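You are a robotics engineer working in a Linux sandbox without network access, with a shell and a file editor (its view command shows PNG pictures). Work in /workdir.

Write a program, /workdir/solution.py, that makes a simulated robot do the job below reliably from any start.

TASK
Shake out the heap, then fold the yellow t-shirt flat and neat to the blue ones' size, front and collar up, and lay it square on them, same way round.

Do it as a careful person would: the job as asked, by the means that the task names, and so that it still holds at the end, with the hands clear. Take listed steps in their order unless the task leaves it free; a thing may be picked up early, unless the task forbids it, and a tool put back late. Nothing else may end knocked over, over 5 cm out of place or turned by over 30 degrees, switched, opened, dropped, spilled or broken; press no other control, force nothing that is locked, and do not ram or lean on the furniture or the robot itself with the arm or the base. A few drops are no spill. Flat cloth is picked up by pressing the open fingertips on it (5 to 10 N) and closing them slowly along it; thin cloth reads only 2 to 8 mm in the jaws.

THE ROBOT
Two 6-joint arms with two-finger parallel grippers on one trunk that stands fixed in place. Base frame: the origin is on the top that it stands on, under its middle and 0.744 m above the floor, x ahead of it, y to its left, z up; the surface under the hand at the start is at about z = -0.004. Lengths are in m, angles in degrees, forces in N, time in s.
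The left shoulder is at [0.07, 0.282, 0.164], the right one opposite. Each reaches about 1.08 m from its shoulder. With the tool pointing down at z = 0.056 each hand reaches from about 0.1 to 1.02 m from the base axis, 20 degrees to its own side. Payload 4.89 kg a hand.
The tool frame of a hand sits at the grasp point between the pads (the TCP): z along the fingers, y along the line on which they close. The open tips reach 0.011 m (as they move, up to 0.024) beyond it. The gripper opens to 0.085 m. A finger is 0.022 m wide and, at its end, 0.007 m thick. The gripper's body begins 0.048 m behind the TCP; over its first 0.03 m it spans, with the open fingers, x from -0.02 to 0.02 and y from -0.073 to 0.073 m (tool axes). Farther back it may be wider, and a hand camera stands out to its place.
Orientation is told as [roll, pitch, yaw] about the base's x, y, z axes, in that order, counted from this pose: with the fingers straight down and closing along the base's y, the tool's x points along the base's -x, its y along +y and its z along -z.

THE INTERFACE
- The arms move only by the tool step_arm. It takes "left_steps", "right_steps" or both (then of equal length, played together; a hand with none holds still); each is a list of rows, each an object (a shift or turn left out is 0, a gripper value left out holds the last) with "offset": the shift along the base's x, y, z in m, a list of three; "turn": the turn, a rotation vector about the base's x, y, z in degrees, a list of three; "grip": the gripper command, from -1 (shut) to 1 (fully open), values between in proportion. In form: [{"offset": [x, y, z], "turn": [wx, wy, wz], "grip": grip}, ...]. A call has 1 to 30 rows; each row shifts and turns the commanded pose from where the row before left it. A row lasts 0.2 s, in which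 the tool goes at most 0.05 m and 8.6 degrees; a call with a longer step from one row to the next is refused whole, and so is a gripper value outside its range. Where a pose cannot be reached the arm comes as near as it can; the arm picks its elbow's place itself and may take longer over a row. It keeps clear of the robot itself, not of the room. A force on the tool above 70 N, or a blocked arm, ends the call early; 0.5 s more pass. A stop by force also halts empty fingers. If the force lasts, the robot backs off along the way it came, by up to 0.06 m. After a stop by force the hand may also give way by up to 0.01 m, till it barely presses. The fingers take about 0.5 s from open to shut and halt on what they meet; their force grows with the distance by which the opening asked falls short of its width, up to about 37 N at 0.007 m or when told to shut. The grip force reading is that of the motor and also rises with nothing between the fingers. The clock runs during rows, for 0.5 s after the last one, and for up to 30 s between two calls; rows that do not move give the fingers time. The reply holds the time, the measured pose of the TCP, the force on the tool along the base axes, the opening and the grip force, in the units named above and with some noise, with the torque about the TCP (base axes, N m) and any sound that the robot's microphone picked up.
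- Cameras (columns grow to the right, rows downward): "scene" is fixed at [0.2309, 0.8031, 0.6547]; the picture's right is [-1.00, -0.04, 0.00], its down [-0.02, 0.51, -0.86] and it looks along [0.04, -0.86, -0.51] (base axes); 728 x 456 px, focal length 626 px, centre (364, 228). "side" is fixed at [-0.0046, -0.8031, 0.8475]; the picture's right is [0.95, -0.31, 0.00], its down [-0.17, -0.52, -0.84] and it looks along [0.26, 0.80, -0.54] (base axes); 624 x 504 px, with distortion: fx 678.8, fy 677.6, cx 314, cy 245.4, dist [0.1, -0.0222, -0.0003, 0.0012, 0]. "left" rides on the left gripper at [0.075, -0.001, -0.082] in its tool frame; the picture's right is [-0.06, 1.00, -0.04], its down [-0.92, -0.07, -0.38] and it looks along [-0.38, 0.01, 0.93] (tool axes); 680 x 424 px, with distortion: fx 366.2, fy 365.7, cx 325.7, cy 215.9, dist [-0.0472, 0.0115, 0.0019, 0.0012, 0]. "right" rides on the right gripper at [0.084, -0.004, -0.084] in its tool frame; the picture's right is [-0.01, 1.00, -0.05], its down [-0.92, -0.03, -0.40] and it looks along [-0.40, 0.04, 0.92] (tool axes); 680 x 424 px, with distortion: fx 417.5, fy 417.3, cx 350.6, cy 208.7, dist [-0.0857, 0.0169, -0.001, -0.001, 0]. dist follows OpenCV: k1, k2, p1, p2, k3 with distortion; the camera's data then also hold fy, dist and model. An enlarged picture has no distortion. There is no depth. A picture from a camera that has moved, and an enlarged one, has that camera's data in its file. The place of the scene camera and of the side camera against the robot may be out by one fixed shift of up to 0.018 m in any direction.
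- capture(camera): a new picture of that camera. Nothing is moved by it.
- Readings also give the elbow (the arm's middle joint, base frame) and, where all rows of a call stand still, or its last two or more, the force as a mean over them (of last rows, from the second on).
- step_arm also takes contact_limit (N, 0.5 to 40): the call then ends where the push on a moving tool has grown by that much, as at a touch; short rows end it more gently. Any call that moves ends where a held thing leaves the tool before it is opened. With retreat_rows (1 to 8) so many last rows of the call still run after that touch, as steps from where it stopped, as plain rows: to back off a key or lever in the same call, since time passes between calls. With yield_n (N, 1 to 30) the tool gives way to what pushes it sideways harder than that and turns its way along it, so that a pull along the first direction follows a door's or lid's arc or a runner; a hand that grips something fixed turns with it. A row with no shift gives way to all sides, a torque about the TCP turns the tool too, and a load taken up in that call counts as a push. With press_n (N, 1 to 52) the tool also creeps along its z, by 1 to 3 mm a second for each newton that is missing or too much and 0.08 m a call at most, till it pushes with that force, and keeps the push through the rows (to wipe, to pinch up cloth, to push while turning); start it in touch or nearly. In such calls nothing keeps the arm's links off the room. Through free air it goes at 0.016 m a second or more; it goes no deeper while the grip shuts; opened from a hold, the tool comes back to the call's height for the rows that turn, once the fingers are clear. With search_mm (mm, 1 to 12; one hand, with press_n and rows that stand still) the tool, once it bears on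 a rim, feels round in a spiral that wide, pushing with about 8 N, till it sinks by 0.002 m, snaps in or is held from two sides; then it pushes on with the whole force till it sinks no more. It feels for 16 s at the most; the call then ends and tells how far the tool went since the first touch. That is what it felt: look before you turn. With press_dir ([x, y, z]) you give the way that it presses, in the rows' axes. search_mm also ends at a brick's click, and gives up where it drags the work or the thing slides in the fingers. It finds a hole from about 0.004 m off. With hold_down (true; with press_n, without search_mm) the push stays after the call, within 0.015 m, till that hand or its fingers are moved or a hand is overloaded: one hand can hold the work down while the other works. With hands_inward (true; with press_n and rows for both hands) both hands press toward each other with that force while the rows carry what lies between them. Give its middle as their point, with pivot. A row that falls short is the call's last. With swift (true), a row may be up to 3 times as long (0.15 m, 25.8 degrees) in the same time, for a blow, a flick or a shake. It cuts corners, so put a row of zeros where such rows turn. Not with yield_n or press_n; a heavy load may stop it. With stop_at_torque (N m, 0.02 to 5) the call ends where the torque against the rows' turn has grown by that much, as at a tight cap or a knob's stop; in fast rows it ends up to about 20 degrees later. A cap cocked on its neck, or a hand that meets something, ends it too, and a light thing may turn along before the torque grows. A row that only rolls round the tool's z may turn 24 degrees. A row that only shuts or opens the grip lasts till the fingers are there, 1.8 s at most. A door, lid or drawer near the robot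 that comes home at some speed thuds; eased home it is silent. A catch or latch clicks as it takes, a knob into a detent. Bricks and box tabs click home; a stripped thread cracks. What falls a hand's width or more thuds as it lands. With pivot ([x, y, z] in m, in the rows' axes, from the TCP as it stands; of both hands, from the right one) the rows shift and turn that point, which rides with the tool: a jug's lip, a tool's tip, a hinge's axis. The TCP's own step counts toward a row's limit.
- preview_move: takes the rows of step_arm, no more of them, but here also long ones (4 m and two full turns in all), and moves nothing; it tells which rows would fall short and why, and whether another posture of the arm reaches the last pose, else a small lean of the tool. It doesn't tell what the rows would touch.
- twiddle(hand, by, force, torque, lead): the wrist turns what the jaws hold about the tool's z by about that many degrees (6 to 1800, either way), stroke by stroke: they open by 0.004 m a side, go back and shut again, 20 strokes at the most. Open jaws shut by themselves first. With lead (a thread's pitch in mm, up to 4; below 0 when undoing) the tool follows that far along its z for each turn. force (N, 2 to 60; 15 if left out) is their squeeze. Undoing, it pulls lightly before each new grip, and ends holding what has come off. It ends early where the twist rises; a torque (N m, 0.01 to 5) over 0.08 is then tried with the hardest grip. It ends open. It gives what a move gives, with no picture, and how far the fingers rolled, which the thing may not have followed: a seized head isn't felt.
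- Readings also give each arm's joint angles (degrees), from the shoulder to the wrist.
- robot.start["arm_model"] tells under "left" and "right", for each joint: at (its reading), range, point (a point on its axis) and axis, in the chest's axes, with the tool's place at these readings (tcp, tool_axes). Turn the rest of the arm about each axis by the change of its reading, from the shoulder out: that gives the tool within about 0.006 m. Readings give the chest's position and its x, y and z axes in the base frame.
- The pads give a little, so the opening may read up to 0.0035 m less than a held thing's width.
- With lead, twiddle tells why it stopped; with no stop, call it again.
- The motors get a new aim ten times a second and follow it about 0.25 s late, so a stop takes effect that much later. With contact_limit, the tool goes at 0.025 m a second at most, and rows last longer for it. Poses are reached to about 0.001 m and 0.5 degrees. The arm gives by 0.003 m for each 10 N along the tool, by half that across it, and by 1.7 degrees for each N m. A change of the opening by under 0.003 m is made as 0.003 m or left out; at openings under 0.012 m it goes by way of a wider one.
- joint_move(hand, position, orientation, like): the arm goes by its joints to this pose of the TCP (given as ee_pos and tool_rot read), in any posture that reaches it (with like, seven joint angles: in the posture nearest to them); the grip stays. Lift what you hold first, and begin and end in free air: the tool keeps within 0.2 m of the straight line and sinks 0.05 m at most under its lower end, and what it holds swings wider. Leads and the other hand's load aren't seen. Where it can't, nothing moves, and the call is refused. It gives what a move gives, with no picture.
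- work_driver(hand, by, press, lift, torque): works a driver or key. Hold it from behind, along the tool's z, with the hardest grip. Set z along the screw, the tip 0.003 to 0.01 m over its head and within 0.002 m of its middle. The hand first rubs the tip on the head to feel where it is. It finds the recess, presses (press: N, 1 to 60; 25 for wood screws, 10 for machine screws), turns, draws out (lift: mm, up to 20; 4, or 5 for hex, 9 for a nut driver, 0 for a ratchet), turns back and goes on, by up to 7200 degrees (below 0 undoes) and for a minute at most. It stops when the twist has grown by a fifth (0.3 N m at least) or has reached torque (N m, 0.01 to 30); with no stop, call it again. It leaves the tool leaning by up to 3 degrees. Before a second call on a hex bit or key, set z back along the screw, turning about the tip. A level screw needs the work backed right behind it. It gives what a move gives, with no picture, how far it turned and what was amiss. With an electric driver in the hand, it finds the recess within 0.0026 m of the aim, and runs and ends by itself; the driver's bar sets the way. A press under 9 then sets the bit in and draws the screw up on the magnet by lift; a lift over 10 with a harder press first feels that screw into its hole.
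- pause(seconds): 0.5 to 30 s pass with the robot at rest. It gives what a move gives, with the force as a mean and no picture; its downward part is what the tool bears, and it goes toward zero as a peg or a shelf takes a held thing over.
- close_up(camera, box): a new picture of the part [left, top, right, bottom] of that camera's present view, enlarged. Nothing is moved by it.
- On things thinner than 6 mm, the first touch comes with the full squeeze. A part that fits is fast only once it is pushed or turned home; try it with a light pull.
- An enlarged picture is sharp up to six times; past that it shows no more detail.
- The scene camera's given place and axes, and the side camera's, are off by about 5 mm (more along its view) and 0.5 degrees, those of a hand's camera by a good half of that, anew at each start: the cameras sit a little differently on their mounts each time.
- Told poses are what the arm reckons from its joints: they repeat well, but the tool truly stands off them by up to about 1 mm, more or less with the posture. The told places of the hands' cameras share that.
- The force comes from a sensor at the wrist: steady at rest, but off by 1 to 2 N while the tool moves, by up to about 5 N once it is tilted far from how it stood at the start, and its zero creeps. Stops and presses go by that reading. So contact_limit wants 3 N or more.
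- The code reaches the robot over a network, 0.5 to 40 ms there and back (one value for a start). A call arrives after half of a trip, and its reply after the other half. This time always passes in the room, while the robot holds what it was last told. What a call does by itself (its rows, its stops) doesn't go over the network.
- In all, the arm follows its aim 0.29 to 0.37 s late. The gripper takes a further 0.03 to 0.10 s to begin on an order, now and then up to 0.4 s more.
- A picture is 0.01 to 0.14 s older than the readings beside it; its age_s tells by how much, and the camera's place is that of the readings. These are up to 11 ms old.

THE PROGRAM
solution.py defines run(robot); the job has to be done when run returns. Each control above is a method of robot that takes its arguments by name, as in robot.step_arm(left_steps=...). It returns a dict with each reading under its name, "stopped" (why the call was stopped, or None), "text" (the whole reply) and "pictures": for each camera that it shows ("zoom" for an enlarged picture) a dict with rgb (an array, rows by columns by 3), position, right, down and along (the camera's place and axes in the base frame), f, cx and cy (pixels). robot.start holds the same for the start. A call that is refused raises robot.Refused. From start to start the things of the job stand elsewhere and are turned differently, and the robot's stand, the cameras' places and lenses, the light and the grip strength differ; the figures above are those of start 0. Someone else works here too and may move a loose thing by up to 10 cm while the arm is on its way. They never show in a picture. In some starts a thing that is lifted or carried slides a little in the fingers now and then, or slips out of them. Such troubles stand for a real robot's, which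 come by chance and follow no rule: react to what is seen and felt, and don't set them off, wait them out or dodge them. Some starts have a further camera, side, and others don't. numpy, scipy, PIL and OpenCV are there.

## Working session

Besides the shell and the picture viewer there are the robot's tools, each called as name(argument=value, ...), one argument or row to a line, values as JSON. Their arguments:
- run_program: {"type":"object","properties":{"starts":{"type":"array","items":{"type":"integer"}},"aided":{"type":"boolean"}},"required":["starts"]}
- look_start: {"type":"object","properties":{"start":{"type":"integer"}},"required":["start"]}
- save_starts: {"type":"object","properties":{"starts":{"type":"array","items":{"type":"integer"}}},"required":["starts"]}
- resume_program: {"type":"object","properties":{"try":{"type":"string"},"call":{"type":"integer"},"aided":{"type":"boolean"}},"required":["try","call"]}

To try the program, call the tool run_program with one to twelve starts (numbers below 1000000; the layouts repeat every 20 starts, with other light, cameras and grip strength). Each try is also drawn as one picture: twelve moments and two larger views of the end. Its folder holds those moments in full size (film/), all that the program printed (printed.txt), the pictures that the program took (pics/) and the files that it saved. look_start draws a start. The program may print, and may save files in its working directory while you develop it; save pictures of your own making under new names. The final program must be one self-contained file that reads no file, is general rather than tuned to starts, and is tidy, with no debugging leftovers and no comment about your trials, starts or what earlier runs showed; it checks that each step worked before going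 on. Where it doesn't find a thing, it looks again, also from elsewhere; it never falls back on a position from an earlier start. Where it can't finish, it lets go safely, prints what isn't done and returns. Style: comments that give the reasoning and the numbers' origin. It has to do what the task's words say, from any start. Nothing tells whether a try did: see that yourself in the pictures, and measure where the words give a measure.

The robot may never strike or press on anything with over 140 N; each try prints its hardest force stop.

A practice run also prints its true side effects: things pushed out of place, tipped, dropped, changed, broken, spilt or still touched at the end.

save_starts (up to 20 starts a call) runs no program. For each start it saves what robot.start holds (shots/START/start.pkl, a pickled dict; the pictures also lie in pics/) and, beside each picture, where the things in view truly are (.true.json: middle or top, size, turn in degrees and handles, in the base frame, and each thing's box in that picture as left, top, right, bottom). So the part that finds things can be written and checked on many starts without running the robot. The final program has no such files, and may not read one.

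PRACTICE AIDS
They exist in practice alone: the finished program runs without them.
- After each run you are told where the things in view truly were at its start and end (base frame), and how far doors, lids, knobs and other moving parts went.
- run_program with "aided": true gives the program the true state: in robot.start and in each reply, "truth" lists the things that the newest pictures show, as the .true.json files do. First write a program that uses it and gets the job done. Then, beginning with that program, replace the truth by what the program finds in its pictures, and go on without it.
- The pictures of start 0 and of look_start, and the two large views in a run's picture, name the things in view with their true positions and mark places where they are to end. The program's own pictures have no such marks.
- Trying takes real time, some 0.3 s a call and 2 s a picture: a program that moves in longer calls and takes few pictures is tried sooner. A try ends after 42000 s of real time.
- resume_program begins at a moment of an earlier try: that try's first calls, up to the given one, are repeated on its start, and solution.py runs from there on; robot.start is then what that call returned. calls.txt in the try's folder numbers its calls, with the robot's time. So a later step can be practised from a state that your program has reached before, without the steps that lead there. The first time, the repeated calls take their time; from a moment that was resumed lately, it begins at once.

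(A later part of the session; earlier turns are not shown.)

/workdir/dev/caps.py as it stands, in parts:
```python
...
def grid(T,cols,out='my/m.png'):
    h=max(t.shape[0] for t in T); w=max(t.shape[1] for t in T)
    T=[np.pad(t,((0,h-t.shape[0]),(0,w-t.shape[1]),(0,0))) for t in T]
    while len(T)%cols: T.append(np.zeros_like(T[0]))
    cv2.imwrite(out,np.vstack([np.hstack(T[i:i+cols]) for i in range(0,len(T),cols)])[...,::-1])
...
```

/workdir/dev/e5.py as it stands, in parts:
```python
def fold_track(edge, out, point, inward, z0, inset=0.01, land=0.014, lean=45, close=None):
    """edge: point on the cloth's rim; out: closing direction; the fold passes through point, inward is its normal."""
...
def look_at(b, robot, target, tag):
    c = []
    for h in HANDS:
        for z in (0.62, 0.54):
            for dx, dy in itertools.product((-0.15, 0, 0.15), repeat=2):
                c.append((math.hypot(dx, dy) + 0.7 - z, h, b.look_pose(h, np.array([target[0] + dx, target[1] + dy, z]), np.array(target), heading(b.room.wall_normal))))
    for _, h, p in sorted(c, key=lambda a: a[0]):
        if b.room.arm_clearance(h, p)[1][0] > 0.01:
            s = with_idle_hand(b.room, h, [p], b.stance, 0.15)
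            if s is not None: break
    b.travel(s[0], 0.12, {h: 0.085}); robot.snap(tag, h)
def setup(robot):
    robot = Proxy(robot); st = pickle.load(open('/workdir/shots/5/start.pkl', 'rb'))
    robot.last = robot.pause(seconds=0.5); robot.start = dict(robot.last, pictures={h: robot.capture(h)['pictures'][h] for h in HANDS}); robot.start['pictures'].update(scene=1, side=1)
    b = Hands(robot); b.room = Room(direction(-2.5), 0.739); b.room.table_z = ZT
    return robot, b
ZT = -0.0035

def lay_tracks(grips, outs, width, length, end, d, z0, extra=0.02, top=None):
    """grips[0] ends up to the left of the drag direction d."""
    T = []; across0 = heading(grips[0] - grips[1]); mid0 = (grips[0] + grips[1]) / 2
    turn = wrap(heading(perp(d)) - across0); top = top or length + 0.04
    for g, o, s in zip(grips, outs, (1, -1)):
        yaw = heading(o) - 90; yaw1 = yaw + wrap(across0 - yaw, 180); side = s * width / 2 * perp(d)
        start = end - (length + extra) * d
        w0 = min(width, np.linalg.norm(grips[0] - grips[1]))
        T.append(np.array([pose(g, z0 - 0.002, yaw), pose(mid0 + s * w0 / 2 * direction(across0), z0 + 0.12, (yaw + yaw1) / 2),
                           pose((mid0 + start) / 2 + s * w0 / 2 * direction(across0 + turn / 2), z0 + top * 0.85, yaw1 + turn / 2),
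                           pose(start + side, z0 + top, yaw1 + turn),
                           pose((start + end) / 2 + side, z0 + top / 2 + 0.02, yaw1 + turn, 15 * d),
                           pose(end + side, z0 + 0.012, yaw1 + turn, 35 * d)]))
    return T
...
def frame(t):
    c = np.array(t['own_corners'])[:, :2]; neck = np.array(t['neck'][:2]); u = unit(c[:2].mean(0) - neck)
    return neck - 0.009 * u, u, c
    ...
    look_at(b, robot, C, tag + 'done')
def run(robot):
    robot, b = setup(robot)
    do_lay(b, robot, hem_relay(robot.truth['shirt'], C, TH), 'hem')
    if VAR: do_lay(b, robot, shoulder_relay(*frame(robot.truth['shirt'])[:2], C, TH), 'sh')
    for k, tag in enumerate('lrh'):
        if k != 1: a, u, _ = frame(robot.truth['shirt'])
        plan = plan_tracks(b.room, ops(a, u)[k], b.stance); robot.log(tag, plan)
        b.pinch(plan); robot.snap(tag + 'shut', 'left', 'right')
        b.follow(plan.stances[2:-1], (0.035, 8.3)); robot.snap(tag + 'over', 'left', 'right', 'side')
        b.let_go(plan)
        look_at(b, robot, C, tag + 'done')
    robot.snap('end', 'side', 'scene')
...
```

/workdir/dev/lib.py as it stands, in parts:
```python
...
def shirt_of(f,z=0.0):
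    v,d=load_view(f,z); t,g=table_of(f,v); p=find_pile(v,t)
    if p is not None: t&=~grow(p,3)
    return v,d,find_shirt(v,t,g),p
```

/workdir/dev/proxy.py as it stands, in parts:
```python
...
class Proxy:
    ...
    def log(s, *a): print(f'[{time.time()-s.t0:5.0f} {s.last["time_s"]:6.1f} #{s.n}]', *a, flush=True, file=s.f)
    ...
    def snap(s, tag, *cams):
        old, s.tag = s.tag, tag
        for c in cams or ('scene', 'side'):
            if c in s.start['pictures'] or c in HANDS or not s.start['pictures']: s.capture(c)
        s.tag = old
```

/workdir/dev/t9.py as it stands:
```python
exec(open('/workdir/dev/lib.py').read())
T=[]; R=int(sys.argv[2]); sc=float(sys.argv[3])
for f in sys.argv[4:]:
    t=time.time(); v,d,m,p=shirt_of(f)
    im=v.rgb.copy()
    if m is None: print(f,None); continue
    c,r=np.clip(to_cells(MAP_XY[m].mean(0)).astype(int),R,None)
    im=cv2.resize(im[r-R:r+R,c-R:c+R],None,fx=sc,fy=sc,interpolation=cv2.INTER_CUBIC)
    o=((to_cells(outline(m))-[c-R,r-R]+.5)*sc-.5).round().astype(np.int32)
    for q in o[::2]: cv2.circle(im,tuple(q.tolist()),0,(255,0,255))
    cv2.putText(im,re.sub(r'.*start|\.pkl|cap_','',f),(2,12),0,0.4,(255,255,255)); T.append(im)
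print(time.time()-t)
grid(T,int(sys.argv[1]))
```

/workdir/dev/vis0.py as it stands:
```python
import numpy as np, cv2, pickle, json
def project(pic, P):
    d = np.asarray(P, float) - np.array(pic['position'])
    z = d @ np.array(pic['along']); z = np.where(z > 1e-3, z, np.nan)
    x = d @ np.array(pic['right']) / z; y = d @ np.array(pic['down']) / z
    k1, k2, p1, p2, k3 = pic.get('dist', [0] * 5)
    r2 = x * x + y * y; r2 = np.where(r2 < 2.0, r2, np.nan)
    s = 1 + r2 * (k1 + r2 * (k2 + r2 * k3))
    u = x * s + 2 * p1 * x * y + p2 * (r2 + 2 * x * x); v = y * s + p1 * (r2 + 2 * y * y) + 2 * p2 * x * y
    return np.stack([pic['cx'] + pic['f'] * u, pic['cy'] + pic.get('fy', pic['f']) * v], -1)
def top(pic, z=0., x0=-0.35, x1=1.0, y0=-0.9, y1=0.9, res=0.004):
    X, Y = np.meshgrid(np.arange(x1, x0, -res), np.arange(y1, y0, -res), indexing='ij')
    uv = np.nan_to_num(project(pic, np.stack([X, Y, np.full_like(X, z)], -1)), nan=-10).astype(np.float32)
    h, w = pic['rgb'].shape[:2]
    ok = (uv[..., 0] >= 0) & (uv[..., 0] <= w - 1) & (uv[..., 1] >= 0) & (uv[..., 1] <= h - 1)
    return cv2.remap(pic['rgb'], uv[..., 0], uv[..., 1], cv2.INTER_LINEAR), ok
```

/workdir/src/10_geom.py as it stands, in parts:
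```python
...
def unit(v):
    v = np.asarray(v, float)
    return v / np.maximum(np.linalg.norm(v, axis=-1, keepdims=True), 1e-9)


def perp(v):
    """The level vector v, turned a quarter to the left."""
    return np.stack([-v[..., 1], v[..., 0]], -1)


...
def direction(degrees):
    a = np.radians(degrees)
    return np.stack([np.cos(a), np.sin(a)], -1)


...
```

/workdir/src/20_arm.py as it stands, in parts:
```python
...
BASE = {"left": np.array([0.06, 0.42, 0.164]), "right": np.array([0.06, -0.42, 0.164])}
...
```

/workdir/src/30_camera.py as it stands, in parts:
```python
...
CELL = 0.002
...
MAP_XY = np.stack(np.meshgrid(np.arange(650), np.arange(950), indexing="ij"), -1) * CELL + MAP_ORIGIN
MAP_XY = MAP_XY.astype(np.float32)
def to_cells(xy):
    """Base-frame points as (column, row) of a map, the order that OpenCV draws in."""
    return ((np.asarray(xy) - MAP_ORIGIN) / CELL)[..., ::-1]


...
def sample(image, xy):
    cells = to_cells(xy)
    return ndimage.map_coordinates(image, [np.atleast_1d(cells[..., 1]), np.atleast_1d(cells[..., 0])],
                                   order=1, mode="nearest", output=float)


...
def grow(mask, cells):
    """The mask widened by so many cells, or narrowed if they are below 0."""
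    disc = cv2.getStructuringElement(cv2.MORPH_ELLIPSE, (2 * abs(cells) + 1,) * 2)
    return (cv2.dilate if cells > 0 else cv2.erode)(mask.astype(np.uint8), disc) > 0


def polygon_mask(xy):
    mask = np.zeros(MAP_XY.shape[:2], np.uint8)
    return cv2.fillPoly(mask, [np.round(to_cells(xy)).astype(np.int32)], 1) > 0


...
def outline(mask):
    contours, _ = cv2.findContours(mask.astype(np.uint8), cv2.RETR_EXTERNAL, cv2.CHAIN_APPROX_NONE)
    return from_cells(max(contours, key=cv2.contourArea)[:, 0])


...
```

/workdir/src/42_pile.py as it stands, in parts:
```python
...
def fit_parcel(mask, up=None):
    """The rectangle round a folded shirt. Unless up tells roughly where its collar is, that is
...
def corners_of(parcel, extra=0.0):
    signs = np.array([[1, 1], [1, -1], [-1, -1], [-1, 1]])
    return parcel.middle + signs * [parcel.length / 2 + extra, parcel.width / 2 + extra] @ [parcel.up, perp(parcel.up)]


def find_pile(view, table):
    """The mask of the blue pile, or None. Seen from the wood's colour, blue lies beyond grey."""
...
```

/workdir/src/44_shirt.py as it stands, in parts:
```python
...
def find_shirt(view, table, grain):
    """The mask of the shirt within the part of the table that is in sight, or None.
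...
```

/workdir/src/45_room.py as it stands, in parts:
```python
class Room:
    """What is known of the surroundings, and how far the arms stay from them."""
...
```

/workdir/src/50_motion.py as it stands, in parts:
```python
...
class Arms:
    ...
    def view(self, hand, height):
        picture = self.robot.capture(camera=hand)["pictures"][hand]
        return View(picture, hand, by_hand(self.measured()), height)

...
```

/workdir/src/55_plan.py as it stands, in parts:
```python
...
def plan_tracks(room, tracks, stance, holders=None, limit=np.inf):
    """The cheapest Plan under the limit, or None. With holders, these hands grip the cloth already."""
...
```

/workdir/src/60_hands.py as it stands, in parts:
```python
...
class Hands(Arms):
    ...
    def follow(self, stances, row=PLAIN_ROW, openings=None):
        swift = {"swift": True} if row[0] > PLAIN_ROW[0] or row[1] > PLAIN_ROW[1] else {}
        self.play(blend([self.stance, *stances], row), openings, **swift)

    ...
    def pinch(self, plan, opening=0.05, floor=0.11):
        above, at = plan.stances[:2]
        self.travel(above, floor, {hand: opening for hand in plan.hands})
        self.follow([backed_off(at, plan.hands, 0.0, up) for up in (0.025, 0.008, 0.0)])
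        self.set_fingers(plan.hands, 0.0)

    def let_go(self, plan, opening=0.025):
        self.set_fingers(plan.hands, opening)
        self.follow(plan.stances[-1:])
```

View /workdir/my/m.png

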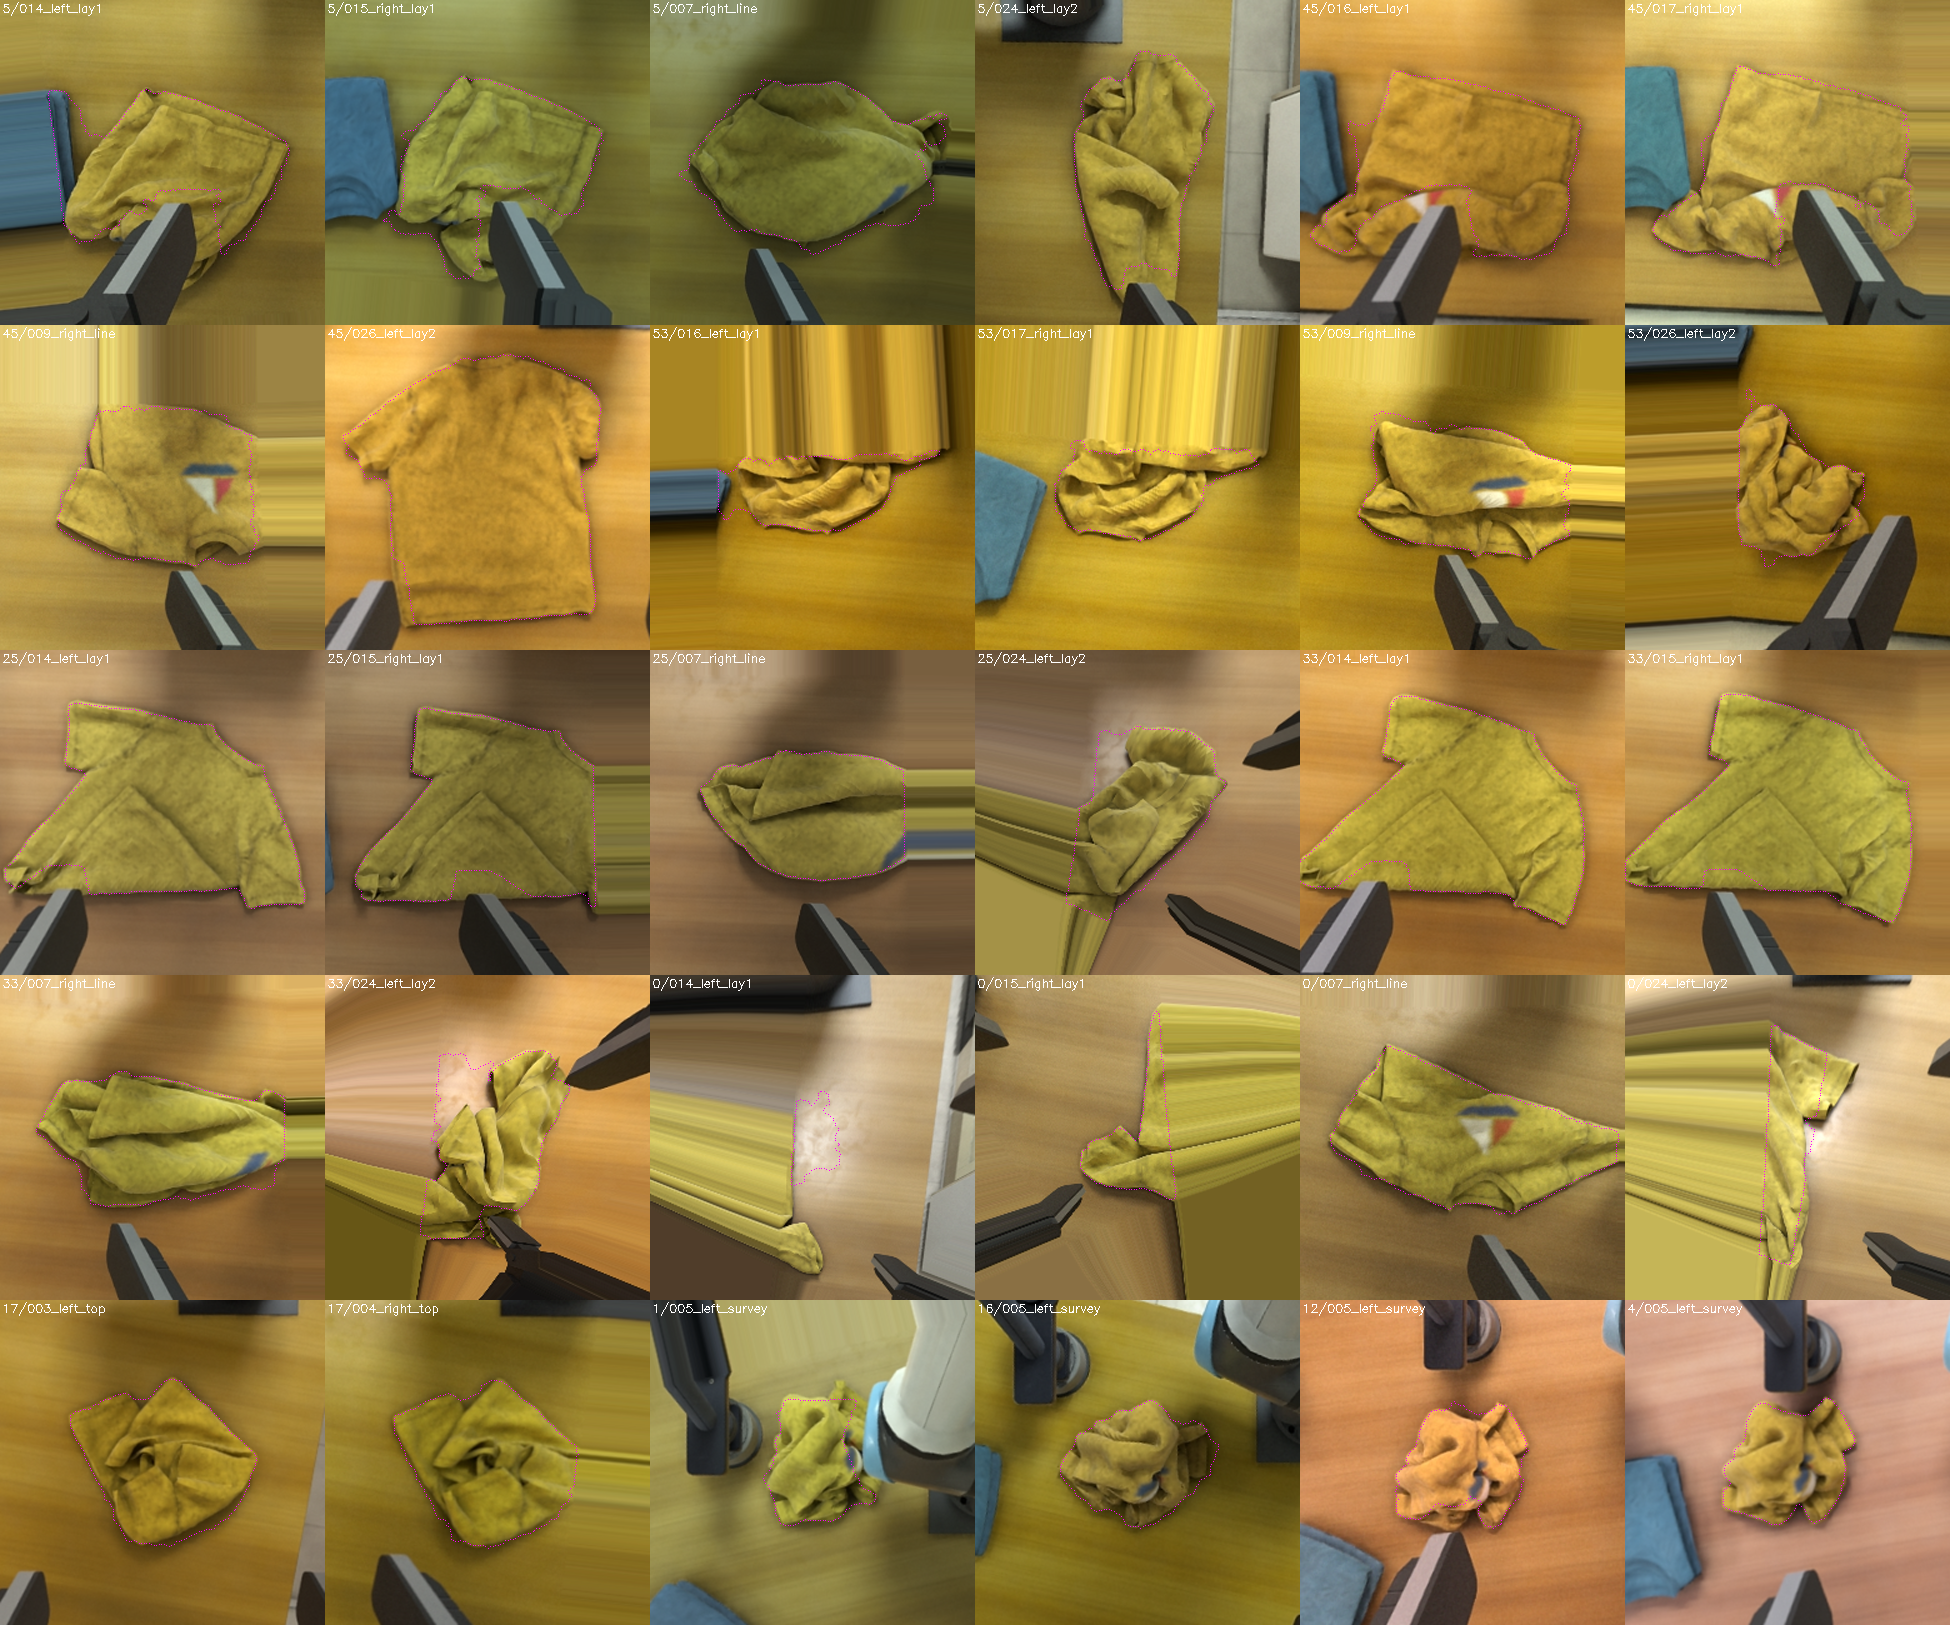

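```bash
cd /workdir && cat > dev/t10.py <<'EOF'
exec(open('/workdir/dev/lib.py').read())
T=[]
for f,ax in (('runs/007_start45/*shdone',None),('runs/008_start45/*hemdone',None),('runs/005_start33/*right_lay1',-38),('runs/005_start25/*left_lay1',-40)):
    f=glob.glob(f+'.pkl')[0]; v,d,m,p=shirt_of(f); t=[t for t in d['truth'] if 'own_corners' in t][0]
    c=np.array(t['own_corners'])[:,:2]; a=np.array(t['neck'][:2]); u=unit(c[:2].mean(0)-a) if ax is None else direction(ax)
    S,N=np.meshgrid(np.arange(-0.04,0.48,0.001),np.arange(-0.28,0.28,0.001),indexing='ij')
    q=to_cells(a+S[...,None]*u+N[...,None]*perp(u)).astype(np.float32); im=cv2.remap(v.rgb,q,None,cv2.INTER_CUBIC)
    for s in np.arange(0,0.48,0.05):
        for n in np.arange(-0.25,0.26,0.05): cv2.drawMarker(im,(int(round((n+.28)*1000)),int(round((s+.04)*1000))),(255,255,255),0,5)
    half=np.array([[0.003,0],[-0.008,0.042],[0.008,0.052],[0.04,0.128],[0.115,0.245],[0.185,0.19],[0.165,0.152],[0.425,0.152]]); poly=np.vstack([half,half[::-1]*[1,-1]])
    cv2.polylines(im,[((poly[:,::-1]+[.28,.04])*1000).astype(np.int32)],True,(255,0,255)); T.append(im)
    print(((c-a)@np.array([u,perp(u)]).T).tolist().__repr__()[:0],(c-a)@np.array([u,perp(u)]).T, m.sum()*CELL**2, cv2.contourArea(np.float32(poly)))
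grid(T,2)
EOF
python3 dev/t10.py
```

```text
 [[ 0.417  0.145]
 [ 0.411 -0.145]
 [ 0.081 -0.236]
 [ 0.088  0.166]] 0.145392 0.13742700295164434
 [[ 0.414  0.145]
 [ 0.412 -0.145]
 [ 0.091 -0.233]
 [ 0.103  0.14 ]] 0.141624 0.13742700295164434
 [[ 0.152 -0.116]
 [ 0.39  -0.198]
 [ 0.058 -0.25 ]
 [ 0.178  0.176]] 0.101088 0.13742700295164434
 [[ 0.144 -0.087]
 [ 0.371 -0.118]
 [ 0.098 -0.236]
 [ 0.104  0.237]] 0.099604 0.13742700295164434
```

View /workdir/my/m.png

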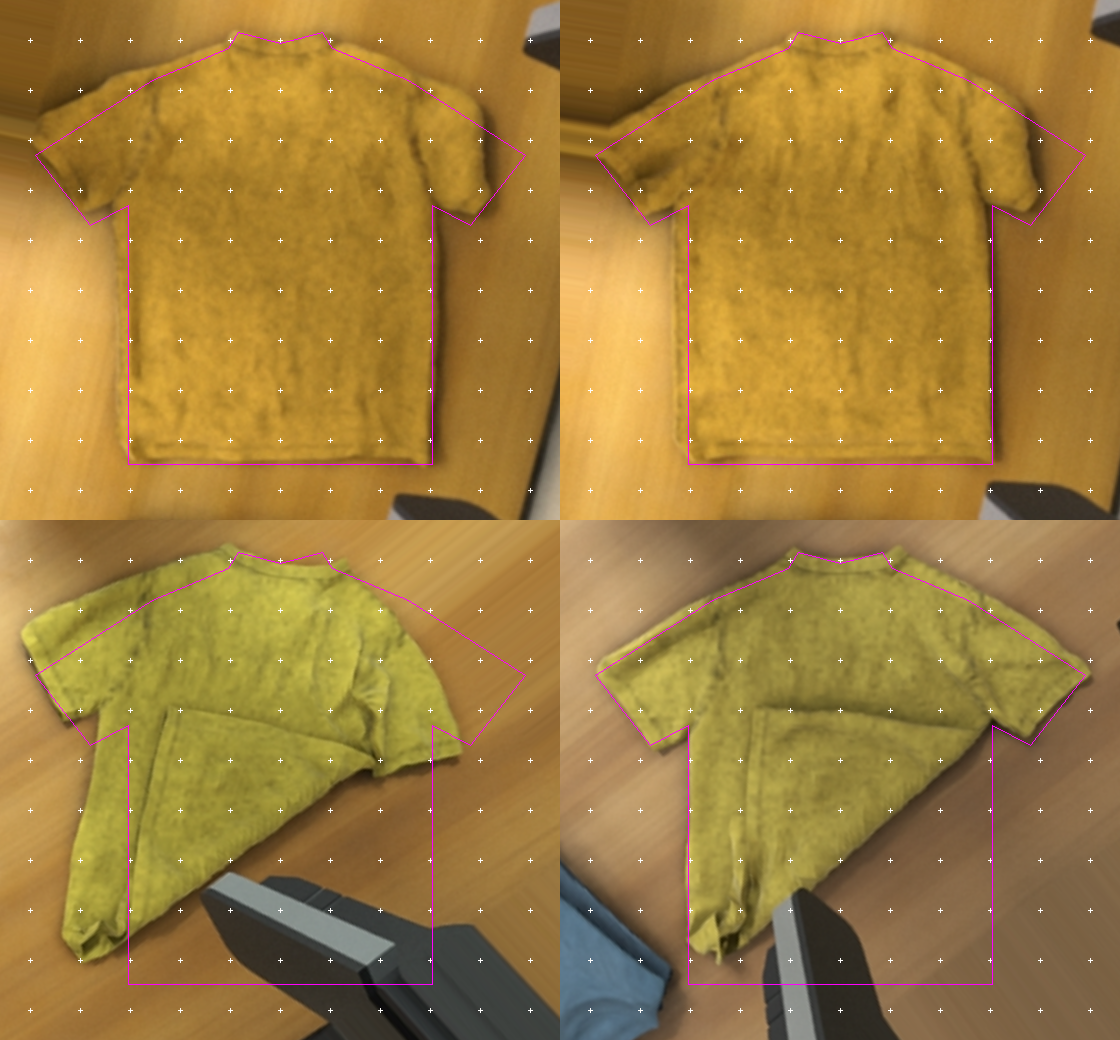

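```bash
cd /workdir && python3 - <<'EOF'
s=open('/workdir/dev/e5.py').read()
s=s[:s.index("def run(robot)")]
s=s.replace("def lay_tracks(grips, outs, width, length, end, d, z0, extra=0.02, top=None):","def lay_tracks(grips, outs, width, length, end, d, z0, extra=0.02, top=None, dz=0.0, lean=35):")
s=s.replace("top = top or length + 0.04","top = top or length + 0.04 + dz").replace("z0 + top / 2 + 0.02","z0 + (top + dz) / 2 + 0.02").replace("z0 + 0.012, yaw1 + turn, 35 * d","z0 + dz + 0.012, yaw1 + turn, lean * d")
s=s.replace("robot.snap(tag, h)","robot.tag = tag; v = b.view(h, ZT + 0.006); return v")
s+='''
def shirt_mask(v):
    t = v.seen & (MAP_XY @ direction(-2.5) < 0.725) & (MAP_XY[..., 0] > 0.1) & (np.abs(MAP_XY[..., 1]) < 0.55) & (np.abs(MAP_XY - BASE['left'][:2]).max(-1) > 0.108)
    p = find_pile(v, t)
    return find_shirt(v, t if p is None else t & ~grow(p, 3), direction(87.5))
def rim_from(mask, p, d):
    s = np.arange(0, 0.35, 0.001); ins = sample(mask.astype(np.float32), p + s[:, None] * d) > 0.5
    return p + s[ins].max() * d
def do_fold(b, robot, tr, tag, opening=0.05):
    plan = plan_tracks(b.room, tr, b.stance); robot.log(tag, plan.cost, plan.hands, np.round(plan.stances[[1, -2]].reshape(2, 12), 3).tolist())
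    b.pinch(plan, opening); robot.snap(tag + 'shut', 'left', 'right')
    b.follow(plan.stances[2:-1], (0.035, 8.3)); robot.snap(tag + 'over', 'left', 'right', 'side')
    b.let_go(plan)
    return shirt_mask(look_at(b, robot, C, tag + 'done'))
PILE = Parcel(np.array([0.468, -0.169]), direction(6.5), 0.214, 0.18)
def transfer_tracks(m, P, flip):
    G = [rim_from(m, P.middle + s * 0.066 * perp(P.up), P.up) for s in ((-1, 1) if flip else (1, -1))]
    back = P.length / 2 - (np.mean(G, 0) - P.middle) @ P.up
    return lay_tracks([g - 0.017 * P.up for g in G], [P.up] * 2, 0.132, P.length - back - 0.025, PILE.middle + (PILE.length / 2 - back - 0.02) * PILE.up, PILE.up, ZT, extra=0.01, dz=0.045, lean=45)
def do_transfer(b, robot, tr, opening=0.065):
    plan = plan_tracks(b.room, tr, b.stance); robot.log('t', plan.cost, plan.hands, np.round(plan.stances[[1, -2]].reshape(2, 12), 3).tolist())
    b.pinch(plan, opening); robot.snap('tshut', 'left', 'right')
    b.follow([*plan.stances[2:5], plan.stances[4]], (0.048, 12)); robot.snap('thang', 'side', 'left', 'right')
    b.follow(plan.stances[5:-1], (0.035, 8.3)); robot.snap('tover', 'side', 'left', 'right'); b.let_go(plan, 0.035)
    look_at(b, robot, PILE.middle, 'tdone'); robot.snap('end', 'side', 'scene')
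def run(robot):
    robot, b = setup(robot)
    m = shirt_mask(look_at(b, robot, C, 'flatdone'))
    for sd in (1, -1):
        a, u, K = frame(robot.truth['shirt']) if sd > 0 else (np.array(robot.truth['shirt']['neck'][:2]) - 0.009 * u, u, K)
        n = sd * perp(u); o = outline(m); tip = o[np.argmax((o - a) @ n - 0.15 * np.abs((o - a) @ u - 0.08))]
        m = do_fold(b, robot, [fold_track(e, n, a + W * n, -n, ZT) for e in (rim_from(m, a + 0.405 * u, n), tip)], 's%d' % sd)
    S = fit_parcel(m, -u); robot.log(S); u = -S.up
    if VAR: tr = [fold_track(rim_from(m, S.middle + s * 0.068 * perp(u), u), u, S.middle + 0.008 * u, -u, ZT, land=0.022) for s in (1, -1)]
    else: tr = [fold_track(rim_from(m, S.middle + s * 0.07 * perp(u), -u), -u, S.middle + 0.004 * u, u, ZT, land=0.022) for s in (1, -1)]
    m = do_fold(b, robot, tr, 'h')
    P = fit_parcel(m, -u if VAR else u); robot.log(P)
    do_transfer(b, robot, transfer_tracks(m, P, VAR))
C, TH = (0.42, 0.2), 280
VAR = int(os.getcwd().split('/')[-1][:3]) % 2 if 'runs' in os.getcwd() else 0
'''
open('/workdir/dev/e6.py','w').write(s)
EOF
cat > dev/t5.py <<'EOF'
exec(open('/workdir/dev/lib.py').read()); exec(open('dev/e6.py').read())
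room=Room(direction(-2.5),0.739); room.table_z=ZT
st=np.array([[0.46,0.3,0.46,0,0,0],[0.46,-0.1,0.46,0,0,0]])
u=direction(279); c=np.array([0.44,0.195])
m=polygon_mask(corners_of(Parcel(c,-u,0.425,0.18)))
for VAR in (0,1):
    if VAR: tr = [fold_track(rim_from(m, c + s * 0.068 * perp(u), u), u, c + 0.008 * u, -u, ZT, land=0.022) for s in (1, -1)]
    else: tr = [fold_track(rim_from(m, c + s * 0.07 * perp(u), -u), -u, c + 0.004 * u, u, ZT, land=0.022) for s in (1, -1)]
    P=Parcel(c-0.105*u,-u,0.215,0.18) if VAR else Parcel(c+0.105*u,u,0.215,0.18)
    for t in (tr,transfer_tracks(polygon_mask(corners_of(P)),P,VAR)):
        p=plan_tracks(room,t,st); print(VAR,p and (p.cost,p.hands)); 
        if p: print(p.stances.reshape(-1,12))
EOF
python3 dev/t5.py
```

```text
0 (np.float64(10.741124260355031), ('left', 'right'))
[[  0.512   0.41    0.075   9.     32.594   5.162   0.35    0.386   0.08    9.      9.877   1.564]
 [  0.491   0.407   0.021   9.     32.594   5.162   0.339   0.385   0.019   9.      0.      0.   ]
 [  0.5     0.32    0.154   9.     20.741   3.285   0.349   0.301   0.154   9.     -8.09    5.878]
 [  0.522   0.177   0.194   9.     23.205 -12.271   0.372   0.156   0.194   9.     -5.626  -9.678]
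 [  0.542   0.053   0.124   9.     26.373 -32.272   0.392   0.028   0.124   9.     -4.245 -37.121]
 [  0.55   -0.      0.043   9.     27.781 -41.161   0.4    -0.026   0.043   9.     -2.837 -46.01 ]
 [  0.556  -0.028   0.091   9.     16.916 -42.882   0.388  -0.056   0.089   9.    -13.702 -47.731]]
0 (np.float64(8.514792899408285), ('left', 'right'))
[[   0.536    0.013    0.079 -171.       0.       0.       0.394   -0.01     0.08     9.      -9.877   -1.564]
 [   0.54     0.013    0.02  -171.       9.877    1.564    0.401   -0.009    0.02     9.      -9.877   -1.564]
 [   0.54     0.013    0.142 -171.       9.877    1.564    0.401   -0.009    0.142    9.      -9.877   -1.564]
 [   0.456   -0.034    0.256 -127.25     6.053    7.96     0.371   -0.146    0.256   52.75    -6.053   -7.96 ]
 [   0.348   -0.112    0.297  -83.5     -1.132    9.936    0.364   -0.252    0.297   96.5      1.132   -9.936]
 [   0.453   -0.1      0.203  -83.5     13.772   11.634    0.469   -0.24     0.203   96.5     16.036   -8.238]
 [   0.558   -0.081    0.08   -83.5     28.712   33.957    0.568   -0.229    0.081   96.5     15.848  -10.905]
 [   0.567   -0.066    0.135  -83.5     18.885   25.637    0.579   -0.237    0.139   96.5     15.848  -10.905]]
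1 (np.float64(10.090236686390533), ('right', 'left'))
[[  0.393  -0.016   0.08    9.     -9.877  -1.564   0.55    0.007   0.08  189.      9.877   1.564]
 [  0.4    -0.015   0.02    9.     -9.877  -1.564   0.543   0.006   0.02  189.      9.877   1.564]
 [  0.387   0.066   0.146   9.     -9.877  -1.564   0.53    0.088   0.147 189.      9.877   1.564]
 [  0.366   0.201   0.184   9.    -12.341  13.992   0.508   0.22    0.185 189.      5.626   9.678]
 [  0.354   0.321   0.117   9.      0.246  43.647   0.488   0.328   0.118 189.     -0.469   2.963]
 [  0.346   0.371   0.041   9.     -1.162  52.536   0.48    0.374   0.043 189.      0.156  -0.988]
 [  0.345   0.402   0.085   9.     -1.162  52.536   0.461   0.374   0.104 189.    -17.778  -0.283]]
1 (np.float64(14.97189349112426), ('left', 'right'))
[[  0.509   0.403   0.075   9.     32.594   5.162   0.344   0.377   0.079   9.      0.      0.   ]
 [  0.483   0.399   0.021   9.     20.741   3.285   0.34    0.377   0.02    9.     -9.877  -1.564]
 [  0.483   0.399   0.143   9.     20.741   3.285   0.34    0.377   0.142   9.     -9.877  -1.564]
 [  0.428   0.162   0.257  52.75   12.711  16.716   0.337   0.043   0.257  52.75  -12.711 -16.716]
 [  0.347  -0.108   0.298  96.5    -2.377  20.865   0.364  -0.252   0.297  96.5     1.132  -9.936]
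 [  0.453  -0.096   0.204  96.5    12.526  22.563   0.469  -0.24    0.203  96.5    16.036  -8.238]
 [  0.558  -0.081   0.08   96.5    28.712  33.957   0.568  -0.229   0.081  96.5    15.848 -10.905]
 [  0.567  -0.066   0.135  96.5    18.885  25.637   0.579  -0.237   0.139  96.5    15.848 -10.905]]
```

```bash
cd /workdir && cat src/*.py dev/proxy.py dev/e6.py > solution.py && python3 -c "import solution"
```

```text
(no output)
```

resume_program(
  try="008_start45",
  call=72,
  aided=true,
)

```text
start 45: the program ran to its end; ended at 161 s after 63 calls; force stops 0; side effects: pressed on wall utility with the arm or base; picture: runs/009_start45/film.png
truly, at the start (base frame, m): yellow t-shirt middle [0.276, 0.149, 0.027], its own corners (two of the hem, then the upper outer ends) [[0.243, 0.142, 0.005], [0.267, 0.132, -0.002], [0.322, 0.056, -0.002], [0.262, 0.252, -0.002]], the middle of its top edge [0.321, 0.161, -0.002], 22% lying open; folded blue t-shirt middle [0.476, -0.171, 0.027]; folded blue t-shirt middle [0.469, -0.167, 0.007]
truly, at the end (base frame, m): yellow t-shirt middle [0.502, -0.169, 0.056], its own corners (two of the hem, then the upper outer ends) [[0.61, -0.176, 0.045], [0.605, -0.189, 0.041], [0.508, -0.107, 0.054], [0.489, -0.15, 0.06]], the middle of its top edge [0.583, -0.187, 0.059], 21% lying open; folded blue t-shirt middle [0.476, -0.171, 0.026]; folded blue t-shirt middle [0.469, -0.167, 0.006]
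```

resume_program(
  try="008_start45",
  call=72,
  aided=true,
)

```text
start 45: the program ran to its end; ended at 161 s after 63 calls; force stops 0; side effects: pressed on wall utility with the arm or base; picture: runs/010_start45/film.png
truly, at the start (base frame, m): yellow t-shirt middle [0.276, 0.149, 0.027], its own corners (two of the hem, then the upper outer ends) [[0.243, 0.142, 0.005], [0.267, 0.132, -0.002], [0.322, 0.056, -0.002], [0.262, 0.252, -0.002]], the middle of its top edge [0.321, 0.161, -0.002], 22% lying open; folded blue t-shirt middle [0.476, -0.171, 0.027]; folded blue t-shirt middle [0.469, -0.167, 0.007]
truly, at the end (base frame, m): yellow t-shirt middle [0.377, -0.1, 0.034], its own corners (two of the hem, then the upper outer ends) [[0.427, -0.053, 0.013], [0.397, -0.072, 0.005], [0.301, -0.219, -0.002], [0.404, -0.116, 0.041]], the middle of its top edge [0.479, -0.145, 0.056], 31% lying open; folded blue t-shirt middle [0.473, -0.167, 0.025]; folded blue t-shirt middle [0.469, -0.166, 0.006]
```

```bash
cd /workdir; ls -l --time-style=full-iso runs/009_start45/start.pkl; for r in 009 010; do grep " 1r\|Parcel\|\] [sht]" runs/${r}_start45/log.txt | grep -v "o2[45]" | sed 's/the right forearm.*//; s/hardest press.*//' | cut -c1-190; done; python3 dev/maps.py 5 1.2 0.15,0.75,-0.3,0.45 runs/009_start45/cap*{1,h,t}done.pkl runs/010_start45/cap*{h,t}done.pkl; python3 dev/t9.py 6 130 1.25 $(ls runs/009_start45/cap*{1,h,t}done.pkl) runs/010_start45/cap*{h,t}done.pkl; cp my/m.png my/m2.png; python3 dev/caps.py 5 390 runs/009_start45/cap*{tshut,side_thang,side_tover,side_end}.pkl runs/009_start45/cap*{left,right}_{thang,tover}.pkl runs/009_start45/cap*tdone.pkl runs/010_start45/cap*{tshut,side_thang,side_tover,side_end}.pkl
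```

```text
-rw-r--r-- 1 agent agent 869163 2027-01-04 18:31:03.660518089 +0000 runs/009_start45/start.pkl
[    4   93.7 #5] s1 1.4526627218934909 ('right', 'left') [[0.592, 0.356, 0.019, -80.526, 0.0, 0.0, 0.602, 0.037, 0.019, -80.526, 0.0, 0.0], [0.4, 0.316, 0.035, -80.526, -40.93, -28.12, 0.49
[   28   99.4 #8]   1r l:[0.5934,0.3565,0.0245] F[-1.5,0.0,13.2] o3.1 r:[0.6027,0.0378,0.0227] F[-0.7,1.2,8.1] o3.1 
[   84  107.7 #18] s-1 1.3047337278106508 ('right', 'left') [[0.195, 0.243, 0.021, -80.526, 3.457, -20.714, 0.332, -0.011, 0.019, 99.474, 0.0, 0.0], [0.483, 0.3, 0.033, -80.526, 44.386, 7.40
[  110  113.3 #21]   1r l:[0.1984,0.2422,0.0248] F[1.8,1.5,11.8] o2.7 r:[0.3326,-0.0107,0.0229] F[0.3,0.7,6.7] o3.1 
[  180  122.0 #31] Parcel(middle=array([0.43350418, 0.18648209]), up=array([-0.16504761,  0.9862856 ]), length=np.float64(0.4224166301174496), width=np.float64(0.1673261147610356))
[  180  122.0 #31] h 10.090236686390533 ('right', 'left') [[0.396, -0.026, 0.02, 9.5, -9.863, -1.65, 0.538, -0.002, 0.02, 189.5, 9.863, 1.65], [0.339, 0.362, 0.043, 9.5, 2.436, 46.033, 0.472
[  208  129.3 #34]   1r l:[0.3977,-0.0264,0.0249] F[-0.7,2.3,13.5] o3.5 r:[0.5378,-0.0011,0.0238] F[0.2,2.2,6.4] o2.7 
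[  296  139.4 #44] Parcel(middle=array([0.42788703, 0.27738198]), up=array([-0.190809  ,  0.98162718]), length=np.float64(0.21691636322238114), width=np.float64(0.18241592445352256))
[  296  139.4 #44] t 12.392011834319526 ('left', 'right') [[0.486, 0.371, 0.021, 11.0, 20.614, 4.007, 0.343, 0.348, 0.02, 11.0, -9.816, -1.908], [0.549, -0.089, 0.08, 96.5, 25.452, 13.468, 0
[  395  148.7 #47]   1r l:[0.4876,0.37,0.0236] F[-0.9,-0.2,7.2] o6.2 r:[0.3422,0.3494,0.0277] F[-0.8,-2.9,12.7] o8.2 
[  516  156.9 #58]   1r l:[0.5507,-0.0903,0.0802] F[-1.0,-0.5,-1.4] o34.7 r:[0.5635,-0.2336,0.0822] F[-0.4,1.5,0.7] o34.7 
[    3   93.7 #5] s1 1.4526627218934909 ('right', 'left') [[0.592, 0.354, 0.019, -80.526, 0.0, 0.0, 0.602, 0.037, 0.019, -80.526, 0.0, 0.0], [0.401, 0.314, 0.035, -80.526, -40.93, -28.12, 0.
[   27   99.3 #8]   1r l:[0.5938,0.3537,0.0244] F[-2.0,-0.4,15.0] o2.7 r:[0.6024,0.0378,0.023] F[-0.6,-0.6,8.1] o3.1 
[   83  108.3 #18] s-1 1.6005917159763312 ('right', 'left') [[0.195, 0.249, 0.021, -80.526, 3.457, -20.714, 0.331, -0.01, 0.019, 99.474, 0.0, 0.0], [0.482, 0.306, 0.033, -80.526, 44.386, 7.4
[  145  118.7 #21]   1r l:[0.198,0.2477,0.0249] F[2.7,1.0,13.5] o3.1 r:[0.3325,-0.0096,0.0229] F[-0.1,1.4,7.8] o3.1 
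[  203  127.6 #31] Parcel(middle=array([0.43165673, 0.18740651]), up=array([-0.15643447,  0.98768834]), length=np.float64(0.4213347387877542), width=np.float64(0.16581053644332205))
[  203  127.6 #31] h 8.52810650887574 ('left', 'right') [[0.484, 0.391, 0.021, 9.0, 32.594, 5.162, 0.333, 0.362, 0.019, 9.0, 0.0, 0.0], [0.54, 0.0, 0.043, 9.0, 27.781, -41.161, 0.39, -0.019,
[  236  133.6 #34]   1r l:[0.4854,0.39,0.0233] F[-0.4,-2.2,7.3] o2.0 r:[0.3339,0.3628,0.0244] F[1.3,-0.1,11.5] o3.5 
[  316  143.0 #44] Parcel(middle=array([0.45464172, 0.0604556 ]), up=array([ 0.1391731 , -0.99026807]), length=np.float64(0.271985658124586), width=np.float64(0.18726579860563214))
[  316  143.0 #44] t 7.556213017751479 ('left', 'right') [[0.536, -0.017, 0.02, -172.0, 9.903, 1.392, 0.401, -0.062, 0.02, 8.0, -9.903, -1.392], [0.542, -0.087, 0.08, -83.5, 32.219, 21.975, 
[  352  150.1 #47]   1r l:[0.5377,-0.018,0.0247] F[0.4,0.7,7.5] o2.0 r:[0.4006,-0.061,0.0221] F[-1.1,4.1,7.9] o0.0 
[  449  157.8 #58]   1r l:[0.5423,-0.0882,0.0806] F[-1.3,-0.2,-1.6] o34.7 r:[0.5537,-0.235,0.08] F[-0.4,0.6,0.4] o34.7 
0.19280767440795898
```

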